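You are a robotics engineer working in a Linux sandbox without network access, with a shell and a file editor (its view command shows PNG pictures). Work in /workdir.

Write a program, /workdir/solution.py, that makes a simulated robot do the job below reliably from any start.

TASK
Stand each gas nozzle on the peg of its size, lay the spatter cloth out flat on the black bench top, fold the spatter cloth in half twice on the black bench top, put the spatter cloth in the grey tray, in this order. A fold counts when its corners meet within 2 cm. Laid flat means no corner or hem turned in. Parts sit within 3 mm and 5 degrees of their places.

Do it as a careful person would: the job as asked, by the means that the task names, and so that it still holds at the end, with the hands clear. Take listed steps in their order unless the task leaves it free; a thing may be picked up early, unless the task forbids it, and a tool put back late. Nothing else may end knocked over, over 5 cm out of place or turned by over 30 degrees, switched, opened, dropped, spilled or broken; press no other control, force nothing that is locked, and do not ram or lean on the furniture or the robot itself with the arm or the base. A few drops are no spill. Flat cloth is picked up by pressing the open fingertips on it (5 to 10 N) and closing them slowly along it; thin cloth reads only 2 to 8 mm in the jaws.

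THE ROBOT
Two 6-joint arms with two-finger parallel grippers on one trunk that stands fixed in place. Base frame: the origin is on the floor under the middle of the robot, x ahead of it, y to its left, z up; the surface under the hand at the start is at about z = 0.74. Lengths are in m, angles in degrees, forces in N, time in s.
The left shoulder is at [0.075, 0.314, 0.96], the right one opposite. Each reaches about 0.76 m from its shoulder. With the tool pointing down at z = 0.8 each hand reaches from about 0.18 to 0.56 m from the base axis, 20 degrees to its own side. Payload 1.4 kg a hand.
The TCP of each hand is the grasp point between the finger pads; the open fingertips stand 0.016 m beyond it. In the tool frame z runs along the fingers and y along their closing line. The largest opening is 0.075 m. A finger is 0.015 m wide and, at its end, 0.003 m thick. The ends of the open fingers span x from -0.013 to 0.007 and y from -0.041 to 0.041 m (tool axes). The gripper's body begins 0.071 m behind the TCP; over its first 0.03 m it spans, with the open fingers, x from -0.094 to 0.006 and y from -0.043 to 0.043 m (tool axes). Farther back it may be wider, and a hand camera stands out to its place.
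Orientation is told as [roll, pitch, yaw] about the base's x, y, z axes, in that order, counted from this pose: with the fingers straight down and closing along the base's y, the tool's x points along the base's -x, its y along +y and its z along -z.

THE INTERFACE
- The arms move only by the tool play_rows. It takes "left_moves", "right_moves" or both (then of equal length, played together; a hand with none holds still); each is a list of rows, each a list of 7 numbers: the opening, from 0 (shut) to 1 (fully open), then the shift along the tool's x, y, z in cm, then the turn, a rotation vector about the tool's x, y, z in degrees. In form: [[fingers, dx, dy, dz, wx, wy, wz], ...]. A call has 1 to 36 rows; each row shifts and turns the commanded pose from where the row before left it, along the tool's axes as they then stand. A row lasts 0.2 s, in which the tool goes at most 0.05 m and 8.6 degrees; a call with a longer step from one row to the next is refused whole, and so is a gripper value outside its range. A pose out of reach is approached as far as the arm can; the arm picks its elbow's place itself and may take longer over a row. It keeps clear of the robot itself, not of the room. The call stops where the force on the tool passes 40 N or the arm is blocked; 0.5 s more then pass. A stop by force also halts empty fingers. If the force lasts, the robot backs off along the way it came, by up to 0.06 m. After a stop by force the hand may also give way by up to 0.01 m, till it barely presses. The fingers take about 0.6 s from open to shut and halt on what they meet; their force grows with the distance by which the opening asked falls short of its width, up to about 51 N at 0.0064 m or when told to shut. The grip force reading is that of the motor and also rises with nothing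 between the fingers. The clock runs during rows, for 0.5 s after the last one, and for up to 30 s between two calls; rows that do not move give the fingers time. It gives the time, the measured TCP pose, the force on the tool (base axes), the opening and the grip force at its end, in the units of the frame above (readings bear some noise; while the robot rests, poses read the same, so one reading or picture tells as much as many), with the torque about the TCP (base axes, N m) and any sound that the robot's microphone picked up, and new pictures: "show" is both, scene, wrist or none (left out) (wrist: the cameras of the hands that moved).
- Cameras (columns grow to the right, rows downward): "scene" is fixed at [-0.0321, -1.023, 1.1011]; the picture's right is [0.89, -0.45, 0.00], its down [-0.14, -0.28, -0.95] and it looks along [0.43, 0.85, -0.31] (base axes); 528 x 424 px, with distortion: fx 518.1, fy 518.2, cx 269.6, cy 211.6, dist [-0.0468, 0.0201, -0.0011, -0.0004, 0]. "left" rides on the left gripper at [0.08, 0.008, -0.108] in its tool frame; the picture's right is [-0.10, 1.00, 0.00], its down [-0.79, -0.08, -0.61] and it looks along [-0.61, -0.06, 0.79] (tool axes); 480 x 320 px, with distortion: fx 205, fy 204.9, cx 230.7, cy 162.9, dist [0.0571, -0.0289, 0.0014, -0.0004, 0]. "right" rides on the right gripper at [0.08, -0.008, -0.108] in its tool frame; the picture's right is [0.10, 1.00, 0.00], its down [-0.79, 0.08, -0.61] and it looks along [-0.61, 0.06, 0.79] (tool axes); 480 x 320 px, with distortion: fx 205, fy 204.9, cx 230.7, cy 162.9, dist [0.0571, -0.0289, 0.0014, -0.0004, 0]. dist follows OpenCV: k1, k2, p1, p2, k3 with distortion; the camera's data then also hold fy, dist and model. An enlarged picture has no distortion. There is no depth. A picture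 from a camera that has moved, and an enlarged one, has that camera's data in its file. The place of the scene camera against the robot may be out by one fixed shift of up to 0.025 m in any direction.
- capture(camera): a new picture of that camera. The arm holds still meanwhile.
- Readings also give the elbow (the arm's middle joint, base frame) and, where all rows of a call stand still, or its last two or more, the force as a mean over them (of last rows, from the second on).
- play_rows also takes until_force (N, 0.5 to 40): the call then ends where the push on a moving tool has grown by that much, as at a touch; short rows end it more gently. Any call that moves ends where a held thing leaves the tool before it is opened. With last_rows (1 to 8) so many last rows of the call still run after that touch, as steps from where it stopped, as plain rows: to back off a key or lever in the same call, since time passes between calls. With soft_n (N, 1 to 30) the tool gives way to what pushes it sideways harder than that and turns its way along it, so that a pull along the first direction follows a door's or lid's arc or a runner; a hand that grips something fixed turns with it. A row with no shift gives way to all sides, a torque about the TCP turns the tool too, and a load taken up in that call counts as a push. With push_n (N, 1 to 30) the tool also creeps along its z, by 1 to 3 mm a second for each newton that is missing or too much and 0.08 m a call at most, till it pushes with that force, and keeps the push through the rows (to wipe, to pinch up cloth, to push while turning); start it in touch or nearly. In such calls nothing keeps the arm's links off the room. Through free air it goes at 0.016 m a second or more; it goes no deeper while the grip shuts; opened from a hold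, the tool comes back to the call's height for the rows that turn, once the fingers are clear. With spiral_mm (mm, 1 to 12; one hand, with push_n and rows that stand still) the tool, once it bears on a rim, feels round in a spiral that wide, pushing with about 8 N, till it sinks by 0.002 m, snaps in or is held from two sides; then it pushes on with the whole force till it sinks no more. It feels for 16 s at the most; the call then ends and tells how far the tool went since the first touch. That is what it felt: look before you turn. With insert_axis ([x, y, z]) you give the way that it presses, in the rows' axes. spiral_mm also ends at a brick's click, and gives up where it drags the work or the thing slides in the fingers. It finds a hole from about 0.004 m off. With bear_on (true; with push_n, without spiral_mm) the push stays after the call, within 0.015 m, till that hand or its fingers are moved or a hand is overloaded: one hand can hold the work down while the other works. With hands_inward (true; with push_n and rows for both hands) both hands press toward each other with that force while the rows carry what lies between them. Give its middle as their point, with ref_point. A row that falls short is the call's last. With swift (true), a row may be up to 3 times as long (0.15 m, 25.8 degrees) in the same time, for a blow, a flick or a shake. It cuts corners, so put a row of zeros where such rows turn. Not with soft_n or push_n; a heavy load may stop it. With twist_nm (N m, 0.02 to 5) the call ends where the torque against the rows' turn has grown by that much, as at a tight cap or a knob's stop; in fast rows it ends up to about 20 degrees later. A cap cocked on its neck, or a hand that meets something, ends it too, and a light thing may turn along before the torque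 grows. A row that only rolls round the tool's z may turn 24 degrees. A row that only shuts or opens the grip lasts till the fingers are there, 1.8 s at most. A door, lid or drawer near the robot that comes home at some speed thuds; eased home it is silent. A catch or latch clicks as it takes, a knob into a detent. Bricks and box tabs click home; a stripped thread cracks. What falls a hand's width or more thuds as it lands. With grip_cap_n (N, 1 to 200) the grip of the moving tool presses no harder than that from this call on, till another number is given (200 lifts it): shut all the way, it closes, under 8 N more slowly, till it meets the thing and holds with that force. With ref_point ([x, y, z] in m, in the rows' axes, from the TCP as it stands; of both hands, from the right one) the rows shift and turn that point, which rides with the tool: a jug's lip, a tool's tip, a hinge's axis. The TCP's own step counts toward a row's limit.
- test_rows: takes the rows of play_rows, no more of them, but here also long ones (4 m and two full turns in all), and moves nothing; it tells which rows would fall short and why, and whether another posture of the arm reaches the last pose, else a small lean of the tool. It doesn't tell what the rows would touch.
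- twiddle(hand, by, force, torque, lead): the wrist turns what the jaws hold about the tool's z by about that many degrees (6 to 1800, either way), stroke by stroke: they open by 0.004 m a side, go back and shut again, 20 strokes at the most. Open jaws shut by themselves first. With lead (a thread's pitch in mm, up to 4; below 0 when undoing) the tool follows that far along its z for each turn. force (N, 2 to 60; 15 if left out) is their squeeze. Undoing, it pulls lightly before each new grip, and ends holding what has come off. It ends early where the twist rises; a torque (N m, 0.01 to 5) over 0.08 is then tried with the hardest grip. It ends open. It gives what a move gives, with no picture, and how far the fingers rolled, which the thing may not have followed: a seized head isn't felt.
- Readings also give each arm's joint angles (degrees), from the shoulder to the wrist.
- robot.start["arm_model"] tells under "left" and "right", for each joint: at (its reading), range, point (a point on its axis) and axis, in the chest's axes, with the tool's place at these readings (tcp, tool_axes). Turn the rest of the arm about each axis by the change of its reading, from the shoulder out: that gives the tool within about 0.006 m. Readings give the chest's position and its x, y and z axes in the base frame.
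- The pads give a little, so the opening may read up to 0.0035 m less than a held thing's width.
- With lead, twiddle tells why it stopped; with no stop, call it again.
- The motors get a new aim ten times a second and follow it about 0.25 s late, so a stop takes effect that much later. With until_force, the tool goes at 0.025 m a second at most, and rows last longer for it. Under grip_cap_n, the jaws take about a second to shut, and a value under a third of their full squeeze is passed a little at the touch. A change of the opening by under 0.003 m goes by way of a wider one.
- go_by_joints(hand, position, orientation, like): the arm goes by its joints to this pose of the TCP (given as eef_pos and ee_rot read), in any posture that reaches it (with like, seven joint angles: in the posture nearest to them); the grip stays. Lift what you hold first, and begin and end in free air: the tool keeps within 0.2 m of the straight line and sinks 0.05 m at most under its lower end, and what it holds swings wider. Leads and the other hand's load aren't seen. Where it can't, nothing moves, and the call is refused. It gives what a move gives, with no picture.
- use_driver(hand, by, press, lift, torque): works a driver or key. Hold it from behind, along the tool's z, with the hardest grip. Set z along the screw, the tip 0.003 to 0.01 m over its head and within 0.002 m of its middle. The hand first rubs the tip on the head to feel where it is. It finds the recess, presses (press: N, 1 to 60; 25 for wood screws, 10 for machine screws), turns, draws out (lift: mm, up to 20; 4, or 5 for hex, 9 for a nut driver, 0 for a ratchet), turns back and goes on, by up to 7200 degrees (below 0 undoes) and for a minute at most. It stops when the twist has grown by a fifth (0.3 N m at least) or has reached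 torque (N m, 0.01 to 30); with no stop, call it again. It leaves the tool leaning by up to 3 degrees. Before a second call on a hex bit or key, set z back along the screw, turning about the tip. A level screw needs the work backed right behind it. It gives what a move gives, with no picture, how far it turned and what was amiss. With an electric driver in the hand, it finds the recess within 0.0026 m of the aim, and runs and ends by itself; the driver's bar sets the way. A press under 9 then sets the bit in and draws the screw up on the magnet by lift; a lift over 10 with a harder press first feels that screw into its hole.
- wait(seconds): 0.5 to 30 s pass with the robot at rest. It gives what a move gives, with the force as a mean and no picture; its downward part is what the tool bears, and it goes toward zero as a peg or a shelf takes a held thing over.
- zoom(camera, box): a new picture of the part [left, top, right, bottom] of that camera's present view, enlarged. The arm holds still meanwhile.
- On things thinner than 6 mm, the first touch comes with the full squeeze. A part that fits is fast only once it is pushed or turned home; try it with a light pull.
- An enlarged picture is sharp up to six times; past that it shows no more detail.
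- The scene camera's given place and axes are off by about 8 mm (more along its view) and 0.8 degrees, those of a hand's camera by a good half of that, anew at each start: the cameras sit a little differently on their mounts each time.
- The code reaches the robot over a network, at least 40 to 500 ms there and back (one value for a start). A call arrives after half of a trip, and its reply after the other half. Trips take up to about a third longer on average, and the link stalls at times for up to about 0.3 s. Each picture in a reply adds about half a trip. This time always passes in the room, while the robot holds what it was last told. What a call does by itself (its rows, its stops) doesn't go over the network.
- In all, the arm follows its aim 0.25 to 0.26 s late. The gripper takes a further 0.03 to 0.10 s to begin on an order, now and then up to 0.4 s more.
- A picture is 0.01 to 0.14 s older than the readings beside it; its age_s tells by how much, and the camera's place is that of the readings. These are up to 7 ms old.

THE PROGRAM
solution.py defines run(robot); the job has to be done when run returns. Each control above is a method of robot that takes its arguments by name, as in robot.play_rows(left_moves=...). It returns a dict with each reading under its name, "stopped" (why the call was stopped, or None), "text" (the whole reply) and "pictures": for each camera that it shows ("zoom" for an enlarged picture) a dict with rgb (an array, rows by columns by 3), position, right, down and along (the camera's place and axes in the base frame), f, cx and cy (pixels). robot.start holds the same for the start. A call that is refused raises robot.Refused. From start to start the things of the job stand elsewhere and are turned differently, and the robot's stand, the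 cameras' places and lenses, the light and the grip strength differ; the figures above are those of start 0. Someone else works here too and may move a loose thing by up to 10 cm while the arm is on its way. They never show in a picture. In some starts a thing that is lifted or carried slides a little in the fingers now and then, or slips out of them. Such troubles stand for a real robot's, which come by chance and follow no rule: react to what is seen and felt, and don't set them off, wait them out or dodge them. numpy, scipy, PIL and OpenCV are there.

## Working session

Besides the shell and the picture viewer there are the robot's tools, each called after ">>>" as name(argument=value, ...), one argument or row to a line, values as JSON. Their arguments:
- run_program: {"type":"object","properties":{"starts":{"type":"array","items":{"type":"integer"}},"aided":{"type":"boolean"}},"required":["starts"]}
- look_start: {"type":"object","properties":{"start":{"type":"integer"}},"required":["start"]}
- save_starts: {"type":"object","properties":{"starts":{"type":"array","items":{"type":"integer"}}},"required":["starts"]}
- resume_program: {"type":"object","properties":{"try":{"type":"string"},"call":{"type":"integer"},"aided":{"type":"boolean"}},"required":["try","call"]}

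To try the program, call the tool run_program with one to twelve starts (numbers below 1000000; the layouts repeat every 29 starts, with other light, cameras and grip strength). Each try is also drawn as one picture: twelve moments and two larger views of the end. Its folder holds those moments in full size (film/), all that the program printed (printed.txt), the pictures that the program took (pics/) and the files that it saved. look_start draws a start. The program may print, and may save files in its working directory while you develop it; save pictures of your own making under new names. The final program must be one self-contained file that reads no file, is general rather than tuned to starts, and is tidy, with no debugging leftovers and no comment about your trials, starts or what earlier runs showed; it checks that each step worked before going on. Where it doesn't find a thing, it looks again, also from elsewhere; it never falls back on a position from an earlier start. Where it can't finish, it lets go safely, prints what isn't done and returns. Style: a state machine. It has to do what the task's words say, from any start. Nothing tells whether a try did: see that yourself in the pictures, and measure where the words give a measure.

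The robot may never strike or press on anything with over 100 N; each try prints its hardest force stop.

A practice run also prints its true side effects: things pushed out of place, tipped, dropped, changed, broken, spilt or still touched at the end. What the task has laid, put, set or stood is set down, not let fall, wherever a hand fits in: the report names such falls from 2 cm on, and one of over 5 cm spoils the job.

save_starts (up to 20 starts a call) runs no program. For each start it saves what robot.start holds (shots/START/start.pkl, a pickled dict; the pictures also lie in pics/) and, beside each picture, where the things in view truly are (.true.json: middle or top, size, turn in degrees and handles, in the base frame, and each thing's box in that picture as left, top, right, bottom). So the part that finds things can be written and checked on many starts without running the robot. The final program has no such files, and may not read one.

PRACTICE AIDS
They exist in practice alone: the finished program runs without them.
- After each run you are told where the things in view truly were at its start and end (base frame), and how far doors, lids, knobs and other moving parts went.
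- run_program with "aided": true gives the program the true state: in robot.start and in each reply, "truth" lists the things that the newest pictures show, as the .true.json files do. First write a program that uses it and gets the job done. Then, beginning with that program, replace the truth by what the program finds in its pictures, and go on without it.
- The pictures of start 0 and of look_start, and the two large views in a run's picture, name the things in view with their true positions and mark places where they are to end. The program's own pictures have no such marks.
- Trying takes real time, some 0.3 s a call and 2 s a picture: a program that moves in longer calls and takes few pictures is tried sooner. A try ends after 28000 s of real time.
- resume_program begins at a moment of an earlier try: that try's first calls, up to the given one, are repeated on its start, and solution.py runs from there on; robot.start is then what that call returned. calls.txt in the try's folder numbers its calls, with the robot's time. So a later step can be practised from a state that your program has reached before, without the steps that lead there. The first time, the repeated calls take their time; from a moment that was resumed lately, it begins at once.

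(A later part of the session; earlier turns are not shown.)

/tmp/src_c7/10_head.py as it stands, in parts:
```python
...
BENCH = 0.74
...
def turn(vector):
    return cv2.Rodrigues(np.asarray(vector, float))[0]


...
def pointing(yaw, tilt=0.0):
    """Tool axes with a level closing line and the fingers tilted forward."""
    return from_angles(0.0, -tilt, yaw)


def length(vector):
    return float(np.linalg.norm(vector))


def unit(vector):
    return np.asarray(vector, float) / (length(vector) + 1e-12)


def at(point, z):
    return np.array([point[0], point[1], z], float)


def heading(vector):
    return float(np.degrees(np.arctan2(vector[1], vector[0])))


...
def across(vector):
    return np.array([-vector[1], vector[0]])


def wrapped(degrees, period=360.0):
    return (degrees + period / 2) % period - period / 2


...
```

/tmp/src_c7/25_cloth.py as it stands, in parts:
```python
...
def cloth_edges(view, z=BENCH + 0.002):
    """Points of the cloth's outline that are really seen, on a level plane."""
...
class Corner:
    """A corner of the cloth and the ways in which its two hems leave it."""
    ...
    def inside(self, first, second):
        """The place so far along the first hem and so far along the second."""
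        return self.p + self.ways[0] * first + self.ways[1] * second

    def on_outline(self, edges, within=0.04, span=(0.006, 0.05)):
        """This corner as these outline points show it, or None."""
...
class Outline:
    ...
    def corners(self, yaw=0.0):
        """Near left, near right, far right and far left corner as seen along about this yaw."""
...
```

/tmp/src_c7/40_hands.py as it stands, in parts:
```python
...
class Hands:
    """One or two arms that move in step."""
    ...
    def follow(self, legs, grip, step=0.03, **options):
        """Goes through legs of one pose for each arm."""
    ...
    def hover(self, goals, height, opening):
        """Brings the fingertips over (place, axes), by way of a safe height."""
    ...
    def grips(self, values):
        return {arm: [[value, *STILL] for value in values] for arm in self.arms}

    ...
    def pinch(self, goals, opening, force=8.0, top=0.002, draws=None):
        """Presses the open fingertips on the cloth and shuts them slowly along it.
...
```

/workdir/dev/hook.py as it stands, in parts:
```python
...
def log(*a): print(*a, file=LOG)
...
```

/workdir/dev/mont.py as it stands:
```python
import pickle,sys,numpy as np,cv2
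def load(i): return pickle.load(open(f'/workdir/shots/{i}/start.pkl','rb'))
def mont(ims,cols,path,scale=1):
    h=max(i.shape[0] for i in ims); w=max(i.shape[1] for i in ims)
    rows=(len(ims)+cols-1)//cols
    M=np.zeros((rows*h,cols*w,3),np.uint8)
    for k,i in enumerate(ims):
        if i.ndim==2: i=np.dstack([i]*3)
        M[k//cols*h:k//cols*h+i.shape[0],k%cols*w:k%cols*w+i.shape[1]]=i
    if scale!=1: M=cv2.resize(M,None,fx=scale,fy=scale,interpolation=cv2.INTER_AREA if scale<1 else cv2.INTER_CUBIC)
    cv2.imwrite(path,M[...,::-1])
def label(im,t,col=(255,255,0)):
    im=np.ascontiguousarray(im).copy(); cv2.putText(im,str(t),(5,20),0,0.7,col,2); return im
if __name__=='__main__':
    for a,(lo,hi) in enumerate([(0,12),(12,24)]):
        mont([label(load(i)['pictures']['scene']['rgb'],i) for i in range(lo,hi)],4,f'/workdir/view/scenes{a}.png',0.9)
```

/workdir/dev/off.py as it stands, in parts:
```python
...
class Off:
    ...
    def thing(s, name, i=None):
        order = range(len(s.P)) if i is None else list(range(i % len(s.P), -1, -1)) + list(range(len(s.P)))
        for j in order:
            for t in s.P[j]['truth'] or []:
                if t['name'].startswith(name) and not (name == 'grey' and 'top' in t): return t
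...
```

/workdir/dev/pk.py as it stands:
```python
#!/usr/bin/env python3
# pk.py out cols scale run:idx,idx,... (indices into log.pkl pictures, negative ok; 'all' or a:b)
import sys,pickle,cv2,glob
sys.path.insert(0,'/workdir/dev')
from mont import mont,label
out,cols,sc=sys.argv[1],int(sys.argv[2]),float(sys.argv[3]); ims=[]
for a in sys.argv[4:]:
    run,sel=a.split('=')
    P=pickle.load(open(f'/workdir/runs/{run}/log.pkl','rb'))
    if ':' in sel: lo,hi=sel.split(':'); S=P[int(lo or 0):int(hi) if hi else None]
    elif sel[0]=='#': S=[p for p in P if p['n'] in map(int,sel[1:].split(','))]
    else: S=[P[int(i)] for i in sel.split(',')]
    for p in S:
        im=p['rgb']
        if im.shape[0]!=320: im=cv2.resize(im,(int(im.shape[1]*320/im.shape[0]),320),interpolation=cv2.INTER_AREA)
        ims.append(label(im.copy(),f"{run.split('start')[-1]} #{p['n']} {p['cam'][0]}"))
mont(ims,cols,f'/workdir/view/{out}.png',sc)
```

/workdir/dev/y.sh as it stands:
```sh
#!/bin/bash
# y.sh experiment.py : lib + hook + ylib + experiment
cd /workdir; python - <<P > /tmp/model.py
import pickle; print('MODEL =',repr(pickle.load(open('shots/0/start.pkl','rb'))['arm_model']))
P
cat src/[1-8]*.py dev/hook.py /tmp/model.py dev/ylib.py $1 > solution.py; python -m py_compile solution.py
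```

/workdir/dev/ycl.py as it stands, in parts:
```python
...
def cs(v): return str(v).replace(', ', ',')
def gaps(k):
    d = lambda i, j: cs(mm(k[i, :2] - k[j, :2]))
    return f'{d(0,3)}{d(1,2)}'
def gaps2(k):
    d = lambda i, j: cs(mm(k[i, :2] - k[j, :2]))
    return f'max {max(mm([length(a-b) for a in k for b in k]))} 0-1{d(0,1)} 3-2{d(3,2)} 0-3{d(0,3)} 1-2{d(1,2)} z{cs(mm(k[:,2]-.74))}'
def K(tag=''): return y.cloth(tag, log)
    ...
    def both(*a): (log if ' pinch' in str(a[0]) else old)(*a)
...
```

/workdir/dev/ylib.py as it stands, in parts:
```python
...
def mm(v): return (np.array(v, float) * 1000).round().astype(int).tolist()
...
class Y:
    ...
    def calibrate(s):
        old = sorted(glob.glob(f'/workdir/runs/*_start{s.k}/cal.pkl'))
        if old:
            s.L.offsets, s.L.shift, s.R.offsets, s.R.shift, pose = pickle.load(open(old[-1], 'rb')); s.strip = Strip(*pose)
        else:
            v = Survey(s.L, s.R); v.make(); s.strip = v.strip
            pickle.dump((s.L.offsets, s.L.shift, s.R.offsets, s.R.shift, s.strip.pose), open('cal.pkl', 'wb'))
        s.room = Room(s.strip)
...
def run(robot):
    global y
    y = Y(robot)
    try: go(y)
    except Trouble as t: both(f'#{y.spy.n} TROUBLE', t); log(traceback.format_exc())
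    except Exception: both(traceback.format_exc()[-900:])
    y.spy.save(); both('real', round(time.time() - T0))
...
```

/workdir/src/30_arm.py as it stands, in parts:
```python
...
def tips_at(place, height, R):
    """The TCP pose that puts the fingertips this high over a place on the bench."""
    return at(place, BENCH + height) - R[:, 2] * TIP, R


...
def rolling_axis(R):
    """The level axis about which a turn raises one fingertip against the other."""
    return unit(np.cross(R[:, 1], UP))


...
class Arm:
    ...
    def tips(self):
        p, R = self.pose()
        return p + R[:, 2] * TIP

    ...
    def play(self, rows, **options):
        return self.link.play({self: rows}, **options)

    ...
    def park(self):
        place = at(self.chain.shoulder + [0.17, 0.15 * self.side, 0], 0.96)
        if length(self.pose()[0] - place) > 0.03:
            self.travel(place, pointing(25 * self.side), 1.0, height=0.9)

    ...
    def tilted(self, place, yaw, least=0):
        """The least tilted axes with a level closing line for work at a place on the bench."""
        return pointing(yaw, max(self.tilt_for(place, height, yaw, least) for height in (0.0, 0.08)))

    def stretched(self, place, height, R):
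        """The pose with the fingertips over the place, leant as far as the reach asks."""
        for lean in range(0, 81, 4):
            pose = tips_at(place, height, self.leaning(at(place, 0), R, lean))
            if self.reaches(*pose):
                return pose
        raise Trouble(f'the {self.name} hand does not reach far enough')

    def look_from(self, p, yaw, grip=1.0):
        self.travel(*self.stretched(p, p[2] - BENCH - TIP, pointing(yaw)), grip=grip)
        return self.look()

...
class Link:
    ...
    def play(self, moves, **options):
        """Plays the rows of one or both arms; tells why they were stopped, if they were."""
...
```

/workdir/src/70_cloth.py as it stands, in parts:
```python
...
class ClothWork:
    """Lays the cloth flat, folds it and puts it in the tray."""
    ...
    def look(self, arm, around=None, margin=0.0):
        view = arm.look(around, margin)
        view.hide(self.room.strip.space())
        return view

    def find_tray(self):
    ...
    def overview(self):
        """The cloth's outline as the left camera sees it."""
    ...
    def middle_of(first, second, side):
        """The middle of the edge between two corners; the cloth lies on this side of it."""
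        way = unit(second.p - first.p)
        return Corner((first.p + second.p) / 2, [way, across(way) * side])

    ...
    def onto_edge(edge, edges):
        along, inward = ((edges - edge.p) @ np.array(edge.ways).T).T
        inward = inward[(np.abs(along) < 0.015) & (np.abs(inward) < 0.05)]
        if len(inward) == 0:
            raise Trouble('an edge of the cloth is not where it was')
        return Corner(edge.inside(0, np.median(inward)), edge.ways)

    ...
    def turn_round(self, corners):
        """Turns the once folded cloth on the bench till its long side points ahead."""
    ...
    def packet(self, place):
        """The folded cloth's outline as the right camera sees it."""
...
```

>>> resume_program(
  try="044_start24",
  call=90,
  aided=true,
)

```text
start 24: the program ran to its end; ended at 239 s after 49 calls; force stops 0; side effects: none; picture: runs/053_start24/film.png
truly, at the start (base frame, m): ten millimetre gas nozzle middle [0.445, 0.476, 0.756], turned -54.0 degrees; thirteen millimetre gas nozzle middle [0.465, 0.385, 0.758], turned 42.0 degrees; sixteen millimetre gas nozzle middle [0.304, 0.328, 0.759], turned -142.0 degrees; nineteen millimetre gas nozzle middle [0.616, 0.382, 0.761], turned 107.0 degrees; twenty-two millimetre gas nozzle middle [0.546, 0.419, 0.762], turned 110.0 degrees; twenty-five millimetre gas nozzle middle [0.381, 0.366, 0.763], turned -153.0 degrees; spatter cloth middle [0.501, -0.042, 0.745], its own corners [[0.464, -0.07, 0.744], [0.352, -0.252, 0.741], [0.384, -0.123, 0.742], [0.686, 0.163, 0.765]], 52% lying open; black bench top top [0.6, -0.03, 0.74], turned -90.0 degrees; grey tray top [0.484, -0.429, 0.744], turned -70.0 degrees; grey tray middle [0.484, -0.429, 0.757],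 turned -70.0 degrees; wide bush middle [0.445, 0.79, 0.757], turned -90.0 degrees
truly, at the end (base frame, m): ten millimetre gas nozzle middle [0.445, 0.476, 0.756], turned -54.0 degrees; thirteen millimetre gas nozzle middle [0.465, 0.385, 0.758], turned 42.0 degrees; sixteen millimetre gas nozzle middle [0.304, 0.328, 0.759], turned -142.0 degrees; nineteen millimetre gas nozzle middle [0.616, 0.382, 0.761], turned 107.0 degrees; twenty-two millimetre gas nozzle middle [0.546, 0.419, 0.762], turned 110.0 degrees; twenty-five millimetre gas nozzle middle [0.381, 0.366, 0.763], turned -153.0 degrees; spatter cloth middle [0.391, -0.008, 0.744], its own corners [[0.463, 0.212, 0.741], [0.465, -0.207, 0.753], [0.471, -0.218, 0.759], [0.473, 0.207, 0.745]], 50% lying open; black bench top top [0.6, -0.03, 0.74], turned -90.0 degrees; grey tray top [0.484, -0.429, 0.744], turned -70.0 degrees; grey tray middle [0.484, -0.429, 0.757], turned -70.0 degrees; wide bush middle [0.445, 0.79, 0.757], turned -90.0 degrees
left 0.05 0.055 0.001 9
  w49.6 F8.1 M0.05 z-1.5 r-1.2
  w35.0 F9.3 M-0.10 z-1.2 r-1.4 d4
  w19.7 F9.5 M-0.18 z-1.3 r-1.3 d8
  w3.6 F9.5 M-0.08 z-1.0 r-0.1 d15 
  w3.2 F-1.1 M0.02 z42.5 r-0.7 [43,1,3,72]
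right 0.06 0.054 0.002 9
  w59.8 F8.4 M-0.06 z-3.5 r1.2
  w41.8 F9.4 M0.24 z-3.3 r1.3 d5
  w24.1 F8.9 M0.11 z-2.8 r0.5 d12
  w3.9 F9.8 M0.05 z-1.5 r-0.0 d23 
  w2.6 F-0.9 M-0.02 z38.0 r0.3 [1,37,46,4]
real 214
```

```bash
cd /workdir; python - <<'E'
import pickle,subprocess
P=pickle.load(open('/workdir/runs/053_start24/log.pkl','rb'))
idx=[i for i,p in enumerate(P) if p['cam']!='scene' and p['box']]
idx=idx[1:6]+idx[7:12]
subprocess.run(f"python dev/pk.py a 5 0.75 053_start24={','.join(map(str,idx))}",shell=True)
E
```

```text
(no output)
```

View /workdir/view/a.png

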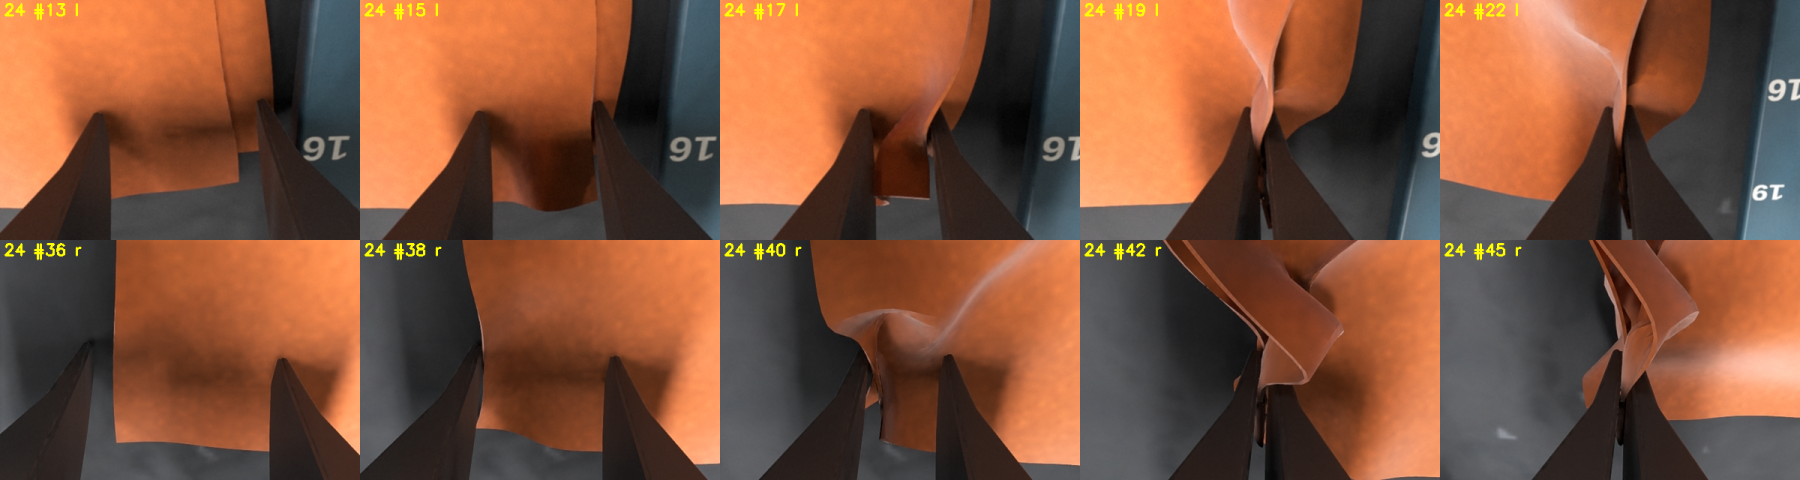

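```bash
cd /workdir; cat > dev/y12.py <<'E'
exec(open('/workdir/dev/ycl.py').read())
def variant(tag, options):
    f = f'/workdir/dev/var_{tag}.txt'; n = int(open(f).read()) if os.path.exists(f) else 0
    open(f, 'w').write(str(n + 1)); both('variant', options[n % len(options)]); return options[n % len(options)]
def deep_take(W, arm, edge, op, bite):
    H = Hands(arm); R = arm.tilted(edge.p, wrapped(heading(edge.ways[0]), 180))
    H.hover([(edge.inside(0, bite - op / 2), R)], .075, op)
    edge = W.onto_edge(edge, cloth_edges(W.look(arm, [at(edge.p, BENCH)], 0.07), BENCH + .002))
    inward = edge.ways[1]
    R2 = turn(rolling_axis(R) * .002 / op * np.sign(R[:2, 1] @ inward)) @ R
    H.pinch([(edge.inside(0, bite - op / 2), R2)], op, 9, .002, [inward * 1.15])
    return edge, R
def go(y):
    off, h, back, op = variant('y12', [(0, .18, 0, .055), (0, .07, .08, .055), (.03, .15, .02, .055)])
    y.calibrate(); W = ClothWork(y.L, y.R, y.room); arm = y.R; H = Hands(arm)
    c = W.overview().corners()
    y.L.look_from([.26, W.middle + .2, .93], -65, 0.0)
    e = W.middle_of(c[1], c[2], 1); e = Corner(e.inside(off, 0), e.ways)
    edge, R = deep_take(W, arm, e, op, op - .005)
    t0 = arm.tips()[:2]; way = unit(c[0].p + c[3].p - c[1].p - c[2].p); depth = (t0 - edge.p) @ way; both('depth', mm(depth))
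    P = lambda p, z: [arm.stretched(p, z, R)]
    def see(tag): k = K(tag); y.L.look(); return k
    H.go([P(t0, .05)], 0, .015); both('up', cs(mm(see('up')[:, 2] - .74)))
    H.go([P(t0 - way * back, h)], 0, .02); k = see('drawn')
    far = k[0, :2] + [-.0875 + off, -.003]; end = far - way * depth; both('drawn', mm(k[0]), mm(end))
    crease = far - way * .22; r = .22 - depth
    if h > .1: legs = [P(crease + way * r * np.sin(a) * 1.0, min(h, .012 + r * np.cos(a))) for a in np.radians([0, 25, 45, 62, 76])]
    else: legs = [P(crease, h), P(end - way * .05, h), P(end - way * .03, h), P(end - way * .015, .045), P(end - way * .005, .03)]
    H.go(legs[:1], 0, .02); see('apex'); H.go(legs[1:3], 0, .02); see('down')
    H.go(legs[3:] + [P(end, .016)], 0, .015); both('held', gaps2(see('held'))); arm.look()
    H.play(H.grips([.1, .2, .33, .33]))
    H.follow([P(end + way * .03, .028), P(end + way * .06, .08)], .33, .012); arm.look(); arm.park(); k = see('end'); both('f2', gaps2(k), mm(y.spy.thing('spatter')['top_z'] - .74))
E
dev/y.sh dev/y12.py; rm -f dev/var_y12.txt
```

```text
(no output)
```

>>> resume_program(
  try="044_start24",
  call=90,
  aided=true,
)

```text
start 24: the program ran to its end; ended at 212 s after 33 calls; force stops 0; side effects: spatter cloth is still touched; picture: runs/054_start24/film.png
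truly, at the start (base frame, m): ten millimetre gas nozzle middle [0.445, 0.476, 0.756], turned -54.0 degrees; thirteen millimetre gas nozzle middle [0.465, 0.385, 0.758], turned 42.0 degrees; sixteen millimetre gas nozzle middle [0.304, 0.328, 0.759], turned -142.0 degrees; nineteen millimetre gas nozzle middle [0.616, 0.382, 0.761], turned 107.0 degrees; twenty-two millimetre gas nozzle middle [0.546, 0.419, 0.762], turned 110.0 degrees; twenty-five millimetre gas nozzle middle [0.381, 0.366, 0.763], turned -153.0 degrees; spatter cloth middle [0.501, -0.042, 0.745], its own corners [[0.464, -0.07, 0.744], [0.352, -0.252, 0.741], [0.384, -0.123, 0.742], [0.686, 0.163, 0.765]], 52% lying open; black bench top top [0.6, -0.03, 0.74], turned -90.0 degrees; grey tray top [0.484, -0.429, 0.744], turned -70.0 degrees; grey tray middle [0.484, -0.429, 0.757], turned -70.0 degrees; wide bush middle [0.445, 0.79, 0.757], turned -90.0 degrees
truly, at the end (base frame, m): ten millimetre gas nozzle middle [0.445, 0.476, 0.756], turned -54.0 degrees; thirteen millimetre gas nozzle middle [0.465, 0.385, 0.758], turned 42.0 degrees; sixteen millimetre gas nozzle middle [0.304, 0.328, 0.759], turned -142.0 degrees; nineteen millimetre gas nozzle middle [0.616, 0.382, 0.761], turned 107.0 degrees; twenty-two millimetre gas nozzle middle [0.546, 0.419, 0.762], turned 110.0 degrees; twenty-five millimetre gas nozzle middle [0.381, 0.366, 0.763], turned -153.0 degrees; spatter cloth middle [0.376, 0.021, 0.762], its own corners [[0.453, 0.136, 0.741], [0.437, 0.055, 0.836], [0.442, 0.059, 0.859], [0.468, 0.12, 0.741]], 25% lying open; black bench top top [0.6, -0.03, 0.74], turned -90.0 degrees; grey tray top [0.484, -0.429, 0.744], turned -70.0 degrees
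variant (0, 0.18, 0, 0.055)
#18 pinch [('r', 3.7)]
depth 45
up [1,50,69,1]
drawn [453, 136, 741] [365, 88]
#33 TROUBLE the hands do not get to their places
real 133
```

>>> resume_program(
  try="044_start24",
  call=90,
  aided=true,
)

```text
start 24: the program ran to its end; ended at 221 s after 42 calls; force stops 0; side effects: none; picture: runs/055_start24/film.png
truly, at the start (base frame, m): ten millimetre gas nozzle middle [0.445, 0.476, 0.756], turned -54.0 degrees; thirteen millimetre gas nozzle middle [0.465, 0.385, 0.758], turned 42.0 degrees; sixteen millimetre gas nozzle middle [0.304, 0.328, 0.759], turned -142.0 degrees; nineteen millimetre gas nozzle middle [0.616, 0.382, 0.761], turned 107.0 degrees; twenty-two millimetre gas nozzle middle [0.546, 0.419, 0.762], turned 110.0 degrees; twenty-five millimetre gas nozzle middle [0.381, 0.366, 0.763], turned -153.0 degrees; spatter cloth middle [0.501, -0.042, 0.745], its own corners [[0.464, -0.07, 0.744], [0.352, -0.252, 0.741], [0.384, -0.123, 0.742], [0.686, 0.163, 0.765]], 52% lying open; black bench top top [0.6, -0.03, 0.74], turned -90.0 degrees; grey tray top [0.484, -0.429, 0.744], turned -70.0 degrees; grey tray middle [0.484, -0.429, 0.757], turned -70.0 degrees; wide bush middle [0.445, 0.79, 0.757], turned -90.0 degrees
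truly, at the end (base frame, m): ten millimetre gas nozzle middle [0.445, 0.476, 0.756], turned -54.0 degrees; thirteen millimetre gas nozzle middle [0.465, 0.385, 0.758], turned 42.0 degrees; sixteen millimetre gas nozzle middle [0.304, 0.328, 0.759], turned -142.0 degrees; nineteen millimetre gas nozzle middle [0.616, 0.382, 0.761], turned 107.0 degrees; twenty-two millimetre gas nozzle middle [0.546, 0.419, 0.762], turned 110.0 degrees; twenty-five millimetre gas nozzle middle [0.381, 0.366, 0.763], turned -153.0 degrees; spatter cloth middle [0.385, 0.003, 0.748], its own corners [[0.462, 0.125, 0.741], [0.395, 0.029, 0.745], [0.462, 0.039, 0.748], [0.476, 0.112, 0.741]], 27% lying open; black bench top top [0.6, -0.03, 0.74], turned -90.0 degrees; grey tray top [0.484, -0.429, 0.744], turned -70.0 degrees; grey tray middle [0.484, -0.429, 0.757], turned -70.0 degrees
variant (0, 0.07, 0.08, 0.055)
#18 pinch [('r', 4.4)]
depth 46
up [1,49,69,1]
drawn [462, 124, 741] [374, 75]
held max 105 0-1[59,84] 3-2[20,48] 0-3[-14,13] 1-2[-53,-23] z[1,25,35,1]
f2 max 117 0-1[67,96] 3-2[14,73] 0-3[-14,13] 1-2[-67,-10] z[1,5,8,1] 44
real 149
```

```bash
cd /workdir; cat > dev/sel.py <<'E'
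#!/usr/bin/env python3
# sel.py out cols scale cam last run run ... : the last N pictures of one camera
import pickle,subprocess,sys
out,cols,sc,cam,last=sys.argv[1:6]; args=[]
for run in sys.argv[6:]:
    P=pickle.load(open(f'/workdir/runs/{run}/log.pkl','rb'))
    idx=[i for i,p in enumerate(P) if p['cam'][0] in cam][-int(last):]
    args.append(f"{run}={','.join(map(str,idx))}")
subprocess.run(f"python /workdir/dev/pk.py {out} {cols} {sc} {' '.join(args)}",shell=True)
E
python dev/sel.py a 4 0.8 lr 8 054_start24 055_start24
```

```text
(no output)
```

View /workdir/view/a.png

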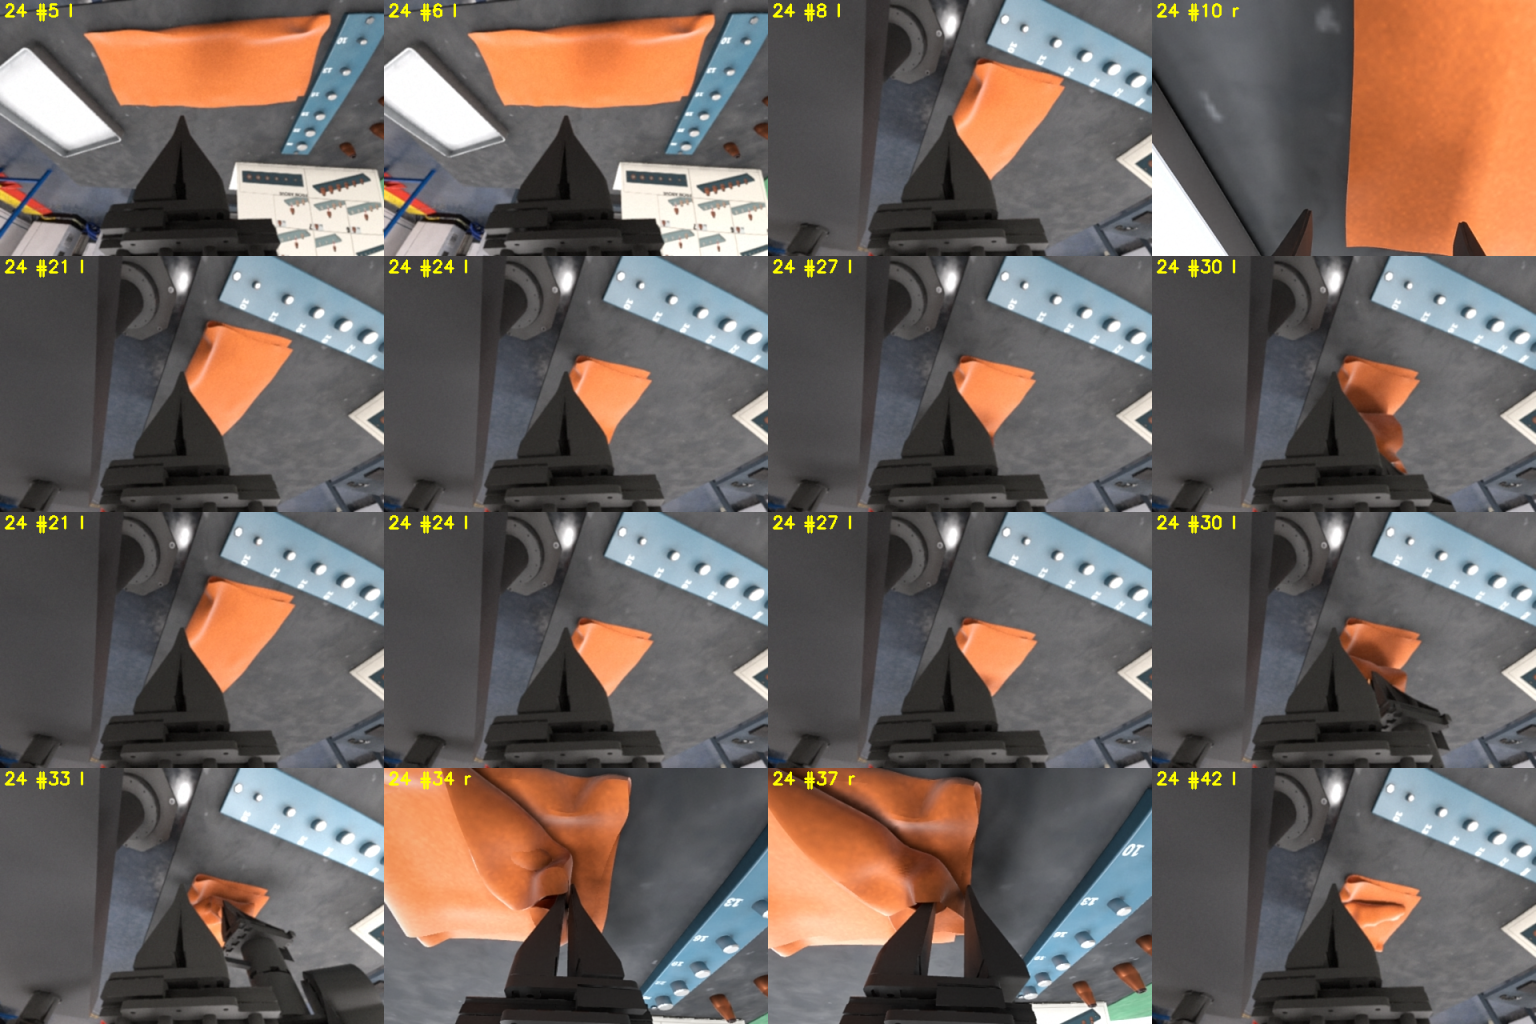

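```bash
cd /workdir; tail -8 runs/054_start24/log.txt | head -3 | cut -c1-300; grep -n "#3[1-3] " runs/054_start24/log.txt | cut -c1-400; sed -i "s/y.L.look_from(\[.26, W.middle + .2, .93\], -65, 0.0)/y.L.park()/; s/def see(tag): k = K(tag); y.L.look(); return k/def see(tag): k = K(tag); y.R.look(); return k/; s/\[(0, .18, 0, .055), (0, .07, .08, .055), (.03, .15, .02, .055)\]/[(0, .18, 0, .055), (.035, .18, 0, .05)]/" dev/y12.py; dev/y.sh dev/y12.py; rm dev/var_y12.txt
```

```text
  File "solution.py", line 2004, in go
    H.go(legs[3:] + [P(end, .016)], 0, .015); both('held', gaps2(see('held'))); arm.look()
    ~~~~^^^^^^^^^^^^^^^^^^^^^^^^^^^^^^^^^^^^
45:#31 t=209.6 play_rows {'right_moves': 10} | r [0.3693, 0.0735, 0.8556] [1.9, -0.3, -0.2] F[-1.7, -1.6, -1.6] w0.0034 7.3 {'right hand out of reach, approached as far as the arm can': 'row 5 (row 5: the arm would meet the other arm; short by 0.013 m and 1.0 degrees)'}
46:#32 t=210.6 play_rows {'right_moves': 6} | r [0.3693, 0.0735, 0.8556] [1.9, -0.3, -0.2] F[-1.2, -3.1, 0.1] w0.0034 7.0 {'right hand out of reach, approached as far as the arm can': 'row 1 (row 1: the arm would meet the other arm; short by 0.014 m and 1.0 degrees)'}
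47:#33 t=211.6 play_rows {'right_moves': 6} | r [0.3693, 0.0736, 0.8556] [1.9, -0.3, -0.2] F[-2.0, -2.1, -0.1] w0.0034 7.5 {'right hand out of reach, approached as far as the arm can': 'row 1 (row 1: the arm would meet the other arm; short by 0.014 m and 1.0 degrees)'}
48:#33 TROUBLE the hands do not get to their places
```

>>> resume_program(
  try="044_start24",
  call=90,
  aided=true,
)

```text
start 24: the program ran to its end; ended at 223 s after 40 calls; force stops 0; side effects: none; picture: runs/056_start24/film.png
truly, at the start (base frame, m): ten millimetre gas nozzle middle [0.445, 0.476, 0.756], turned -54.0 degrees; thirteen millimetre gas nozzle middle [0.465, 0.385, 0.758], turned 42.0 degrees; sixteen millimetre gas nozzle middle [0.304, 0.328, 0.759], turned -142.0 degrees; nineteen millimetre gas nozzle middle [0.616, 0.382, 0.761], turned 107.0 degrees; twenty-two millimetre gas nozzle middle [0.546, 0.419, 0.762], turned 110.0 degrees; twenty-five millimetre gas nozzle middle [0.381, 0.366, 0.763], turned -153.0 degrees; spatter cloth middle [0.501, -0.042, 0.745], its own corners [[0.464, -0.07, 0.744], [0.352, -0.252, 0.741], [0.384, -0.123, 0.742], [0.686, 0.163, 0.765]], 52% lying open; black bench top top [0.6, -0.03, 0.74], turned -90.0 degrees; grey tray top [0.484, -0.429, 0.744], turned -70.0 degrees; grey tray middle [0.484, -0.429, 0.757], turned -70.0 degrees; wide bush middle [0.445, 0.79, 0.757], turned -90.0 degrees
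truly, at the end (base frame, m): ten millimetre gas nozzle middle [0.445, 0.476, 0.756], turned -54.0 degrees; thirteen millimetre gas nozzle middle [0.465, 0.385, 0.758], turned 42.0 degrees; sixteen millimetre gas nozzle middle [0.304, 0.328, 0.759], turned -142.0 degrees; nineteen millimetre gas nozzle middle [0.616, 0.382, 0.761], turned 107.0 degrees; twenty-two millimetre gas nozzle middle [0.546, 0.419, 0.762], turned 110.0 degrees; twenty-five millimetre gas nozzle middle [0.381, 0.366, 0.763], turned -153.0 degrees; spatter cloth middle [0.384, 0.03, 0.748], its own corners [[0.458, 0.125, 0.741], [0.428, 0.049, 0.765], [0.435, 0.183, 0.741], [0.473, 0.112, 0.741]], 27% lying open; black bench top top [0.6, -0.03, 0.74], turned -90.0 degrees; grey tray top [0.484, -0.429, 0.744], turned -70.0 degrees; grey tray middle [0.484, -0.429, 0.757], turned -70.0 degrees
variant (0, 0.18, 0, 0.055)
#17 pinch [('r', 3.1)]
depth 46
up [1,51,73,1]
drawn [460, 125, 741] [372, 76]
held max 92 0-1[40,82] 3-2[29,57] 0-3[-14,15] 1-2[-25,-10] z[1,8,42,1]
f2 max 136 0-1[30,76] 3-2[38,-71] 0-3[-15,13] 1-2[-7,-134] z[1,25,1,1] 41
real 175
```

```bash
cd /workdir; python dev/sel.py a 4 0.9 rs 15 056_start24
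```

```text
(no output)
```

View /workdir/view/a.png

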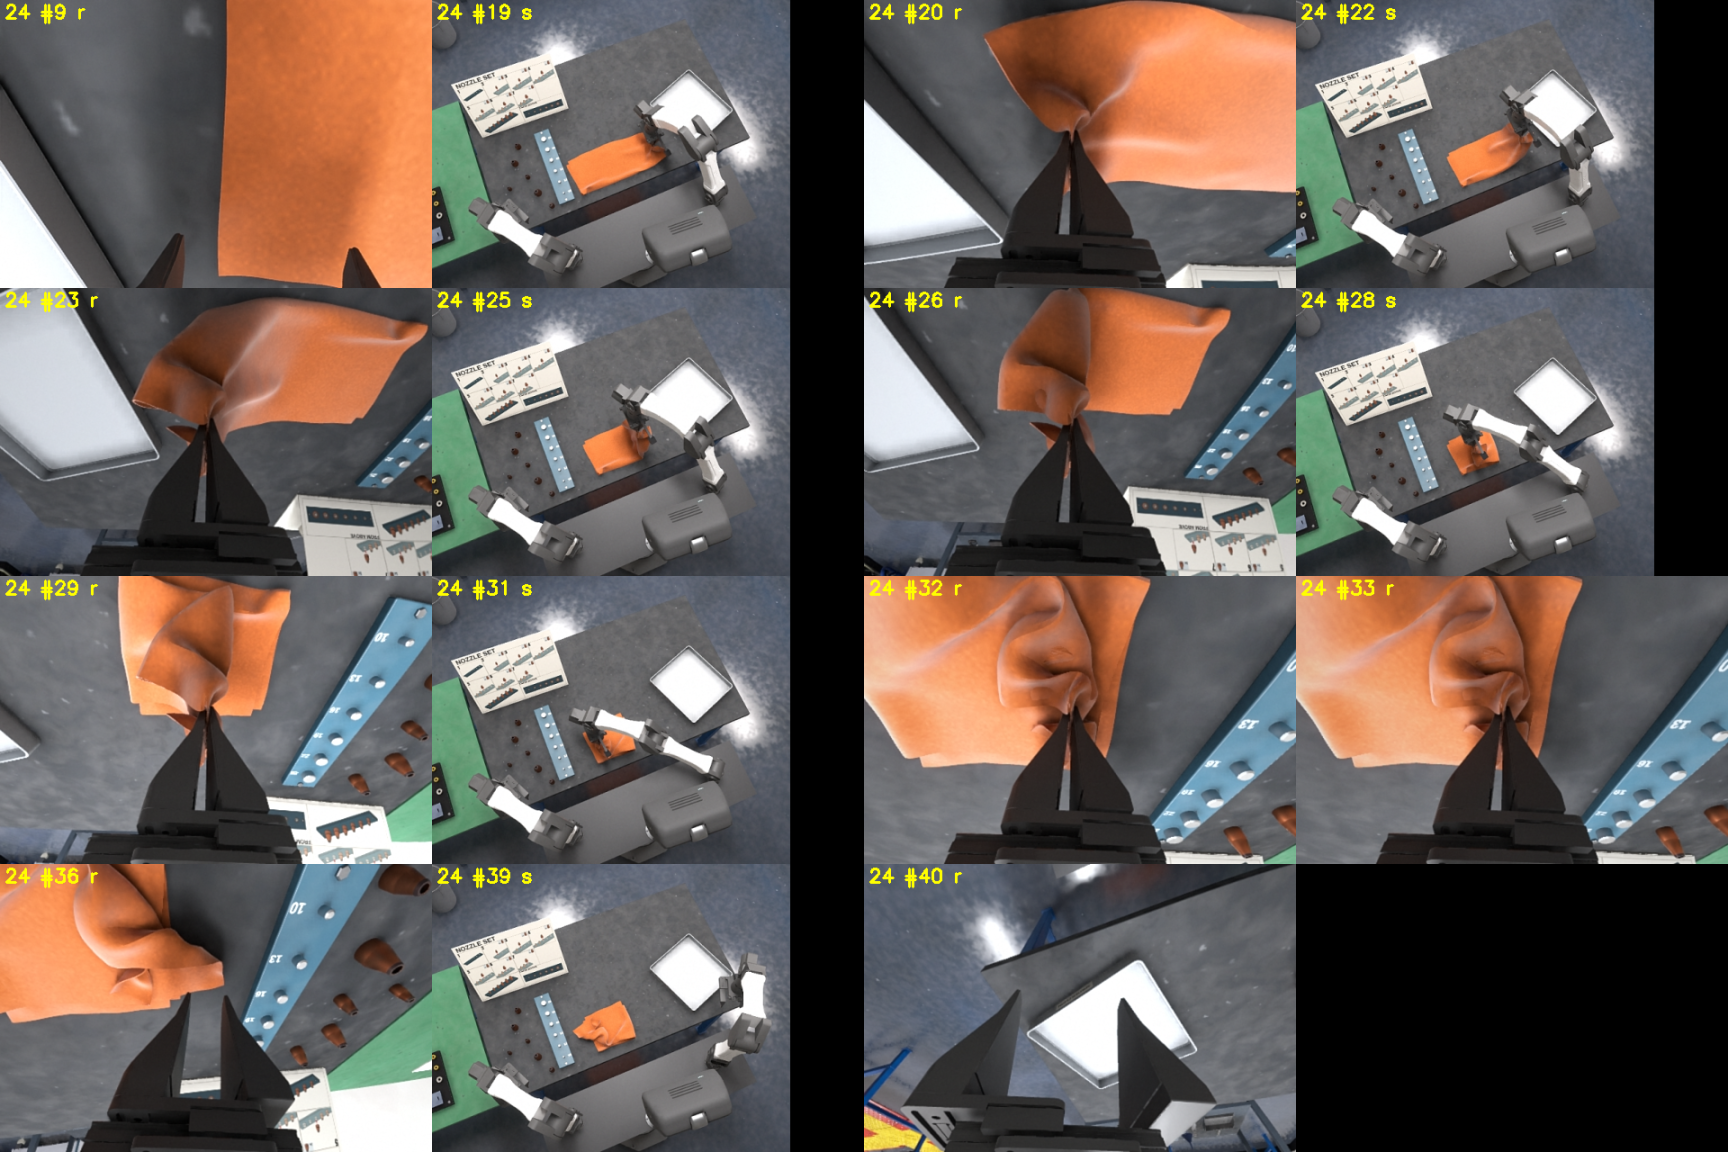

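```bash
cd /workdir; cat > dev/y13.py <<'E'
exec(open('/workdir/dev/ycl.py').read())
def variant(tag, options):
    f = f'/workdir/dev/var_{tag}.txt'; n = int(open(f).read()) if os.path.exists(f) else 0
    open(f, 'w').write(str(n + 1)); both('variant', options[n % len(options)]); return options[n % len(options)]
def fold2(W, c, op, side, roll, top=.26, tilt=25, hend=.02):
    H, arms = W.hands, W.arms; bite = op - .005
    ends = [c[0], c[1]]; way = unit(c[2].p + c[3].p - c[0].p - c[1].p); left = across(way); yaw = heading(way)
    axes = [pointing(yaw - 90 * a.side, tilt) for a in arms]
    place = lambda e, a: e.p + way * (bite - op / 2) - left * a.side * side
    H.hover([(place(e, a), R) for e, a, R in zip(ends, arms, axes)], .06, op)
    for k, a in enumerate(arms):
        ends[k] = ends[k].on_outline(cloth_edges(W.look(a, [at(ends[k].p, BENCH)], .07), BENCH + .002), .04) or ends[k]
    log('ends', mm([e.p for e in ends]), mm(K()))
    H.pinch([(place(e, a), turn(rolling_axis(R) * .002 / op * np.sign(R[:2, 1] @ way)) @ R) for e, a, R in zip(ends, arms, axes)], op, 9, .002, [way * 1.15] * 2)
    t0 = [a.tips()[:2] for a in arms]; depth = [(t - e.p) @ way for t, e in zip(t0, ends)]; ins = [(e.p - t) @ left * a.side for t, e, a in zip(t0, ends, arms)]
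    both('depth', mm(depth), mm(ins))
    def see(tag):
        k = K(tag); [a.look() for a in arms]; return k
    def leg(ps, h, r=0):
        return [tips_at(p, h, turn(at(left, 0) * np.radians(r)) @ R) for p, R in zip(ps, axes)]
    H.go([leg(t0, .05)], 0, .015); both(f'#{y.spy.n} up', cs(mm(see('up')[:, 2] - .74)))
    H.go([leg(t0, top), leg([t + way * .02 for t in t0], .19)], 0, .02); k = see('drawn')
    far = k[1, :2] + [0, 0]; both('drawn', mm(k[1]), mm(k[2]))
    d = np.mean(depth); r = .22 - d
    goal = [(k[1, :2] + k[2, :2]) / 2 - way * depth[0] - left * ins[0]]; goal.append(goal[0] - left * length(t0[0] - t0[1]) + way * (depth[0] - depth[1]))
    legs = [leg([g - way * r * (1 - np.sin(a)) for g in goal], hend + (r - .01) * np.cos(a), roll * a / 1.5) for a in np.radians([0, 25, 45, 62, 76, 90])]
    H.go(legs[:4], 0, .02); see('down')
    H.go(legs[4:], 0, .015); both(f'#{y.spy.n} held', gaps2(see('held')))
    H.play(H.grips([.08, .16, .25, .25])); see('open')
    H.follow([leg([g + way * .03 for g in goal], hend + .045, roll), leg([g + way * .03 for g in goal], .12, 0)], .25, .012); k = see('end'); both('f2', gaps2(k), mm(y.spy.thing('spatter')['top_z'] - .74))
    return k
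def go(y):
    y.calibrate(); W = ClothWork(y.L, y.R, y.room)
    k = K()
    if abs(k[0, 0] - k[1, 0]) < .2:
        W.find_tray(); W.turn_round(W.overview().corners()); k = K(); both(f'#{y.spy.n} turned', gaps(k), mm(k))
    c = W.overview().corners()
    k = fold2(W, c, *variant('y13', [(.05, .02, 30)]))
    W.packet(k[0, :2] - [.11, .08])
E
dev/y.sh dev/y13.py; rm -f dev/var_y13.txt
```

```text
(no output)
```

>>> resume_program(
  try="044_start24",
  call=90,
  aided=true,
)

```text
start 24: the program ran to its end; ended at 258 s after 62 calls; force stops 0; side effects: spatter cloth is still touched; picture: runs/057_start24/film.png
truly, at the start (base frame, m): ten millimetre gas nozzle middle [0.445, 0.476, 0.756], turned -54.0 degrees; thirteen millimetre gas nozzle middle [0.465, 0.385, 0.758], turned 42.0 degrees; sixteen millimetre gas nozzle middle [0.304, 0.328, 0.759], turned -142.0 degrees; nineteen millimetre gas nozzle middle [0.616, 0.382, 0.761], turned 107.0 degrees; twenty-two millimetre gas nozzle middle [0.546, 0.419, 0.762], turned 110.0 degrees; twenty-five millimetre gas nozzle middle [0.381, 0.366, 0.763], turned -153.0 degrees; spatter cloth middle [0.501, -0.042, 0.745], its own corners [[0.464, -0.07, 0.744], [0.352, -0.252, 0.741], [0.384, -0.123, 0.742], [0.686, 0.163, 0.765]], 52% lying open; black bench top top [0.6, -0.03, 0.74], turned -90.0 degrees; grey tray top [0.484, -0.429, 0.744], turned -70.0 degrees; grey tray middle [0.484, -0.429, 0.757], turned -70.0 degrees; wide bush middle [0.445, 0.79, 0.757], turned -90.0 degrees
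truly, at the end (base frame, m): ten millimetre gas nozzle middle [0.445, 0.476, 0.756], turned -54.0 degrees; thirteen millimetre gas nozzle middle [0.465, 0.385, 0.758], turned 42.0 degrees; sixteen millimetre gas nozzle middle [0.304, 0.328, 0.759], turned -142.0 degrees; nineteen millimetre gas nozzle middle [0.616, 0.382, 0.761], turned 107.0 degrees; twenty-two millimetre gas nozzle middle [0.546, 0.419, 0.762], turned 110.0 degrees; twenty-five millimetre gas nozzle middle [0.381, 0.366, 0.763], turned -153.0 degrees; spatter cloth middle [0.424, 0.025, 0.76], its own corners [[0.447, 0.09, 0.821], [0.529, 0.086, 0.741], [0.54, 0.092, 0.743], [0.458, 0.088, 0.853]], 26% lying open; black bench top top [0.6, -0.03, 0.74], turned -90.0 degrees; grey tray top [0.484, -0.429, 0.744], turned -70.0 degrees; grey tray middle [0.484, -0.429, 0.757], turned -70.0 degrees; nozzle leaflet middle [0.811, 0.309, 0.873], turned -92.0 degrees
#22 turned [-14,-11][-10,-5] [[265, 84, 741], [701, 39, 741], [711, 44, 743], [279, 95, 741]]
variant (0.05, 0.02, 30)
#47 pinch [('l', 2.6), ('r', 4.4)]
depth [50, 44] [27, 22]
#48 up [42,1,3,77]
drawn [515, 89, 741] [525, 97, 743]
#62 TROUBLE the hands do not get to their places
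real 229
```

```bash
cd /workdir; python dev/sel.py a 6 0.65 lrs 21 057_start24
```

```text
(no output)
```

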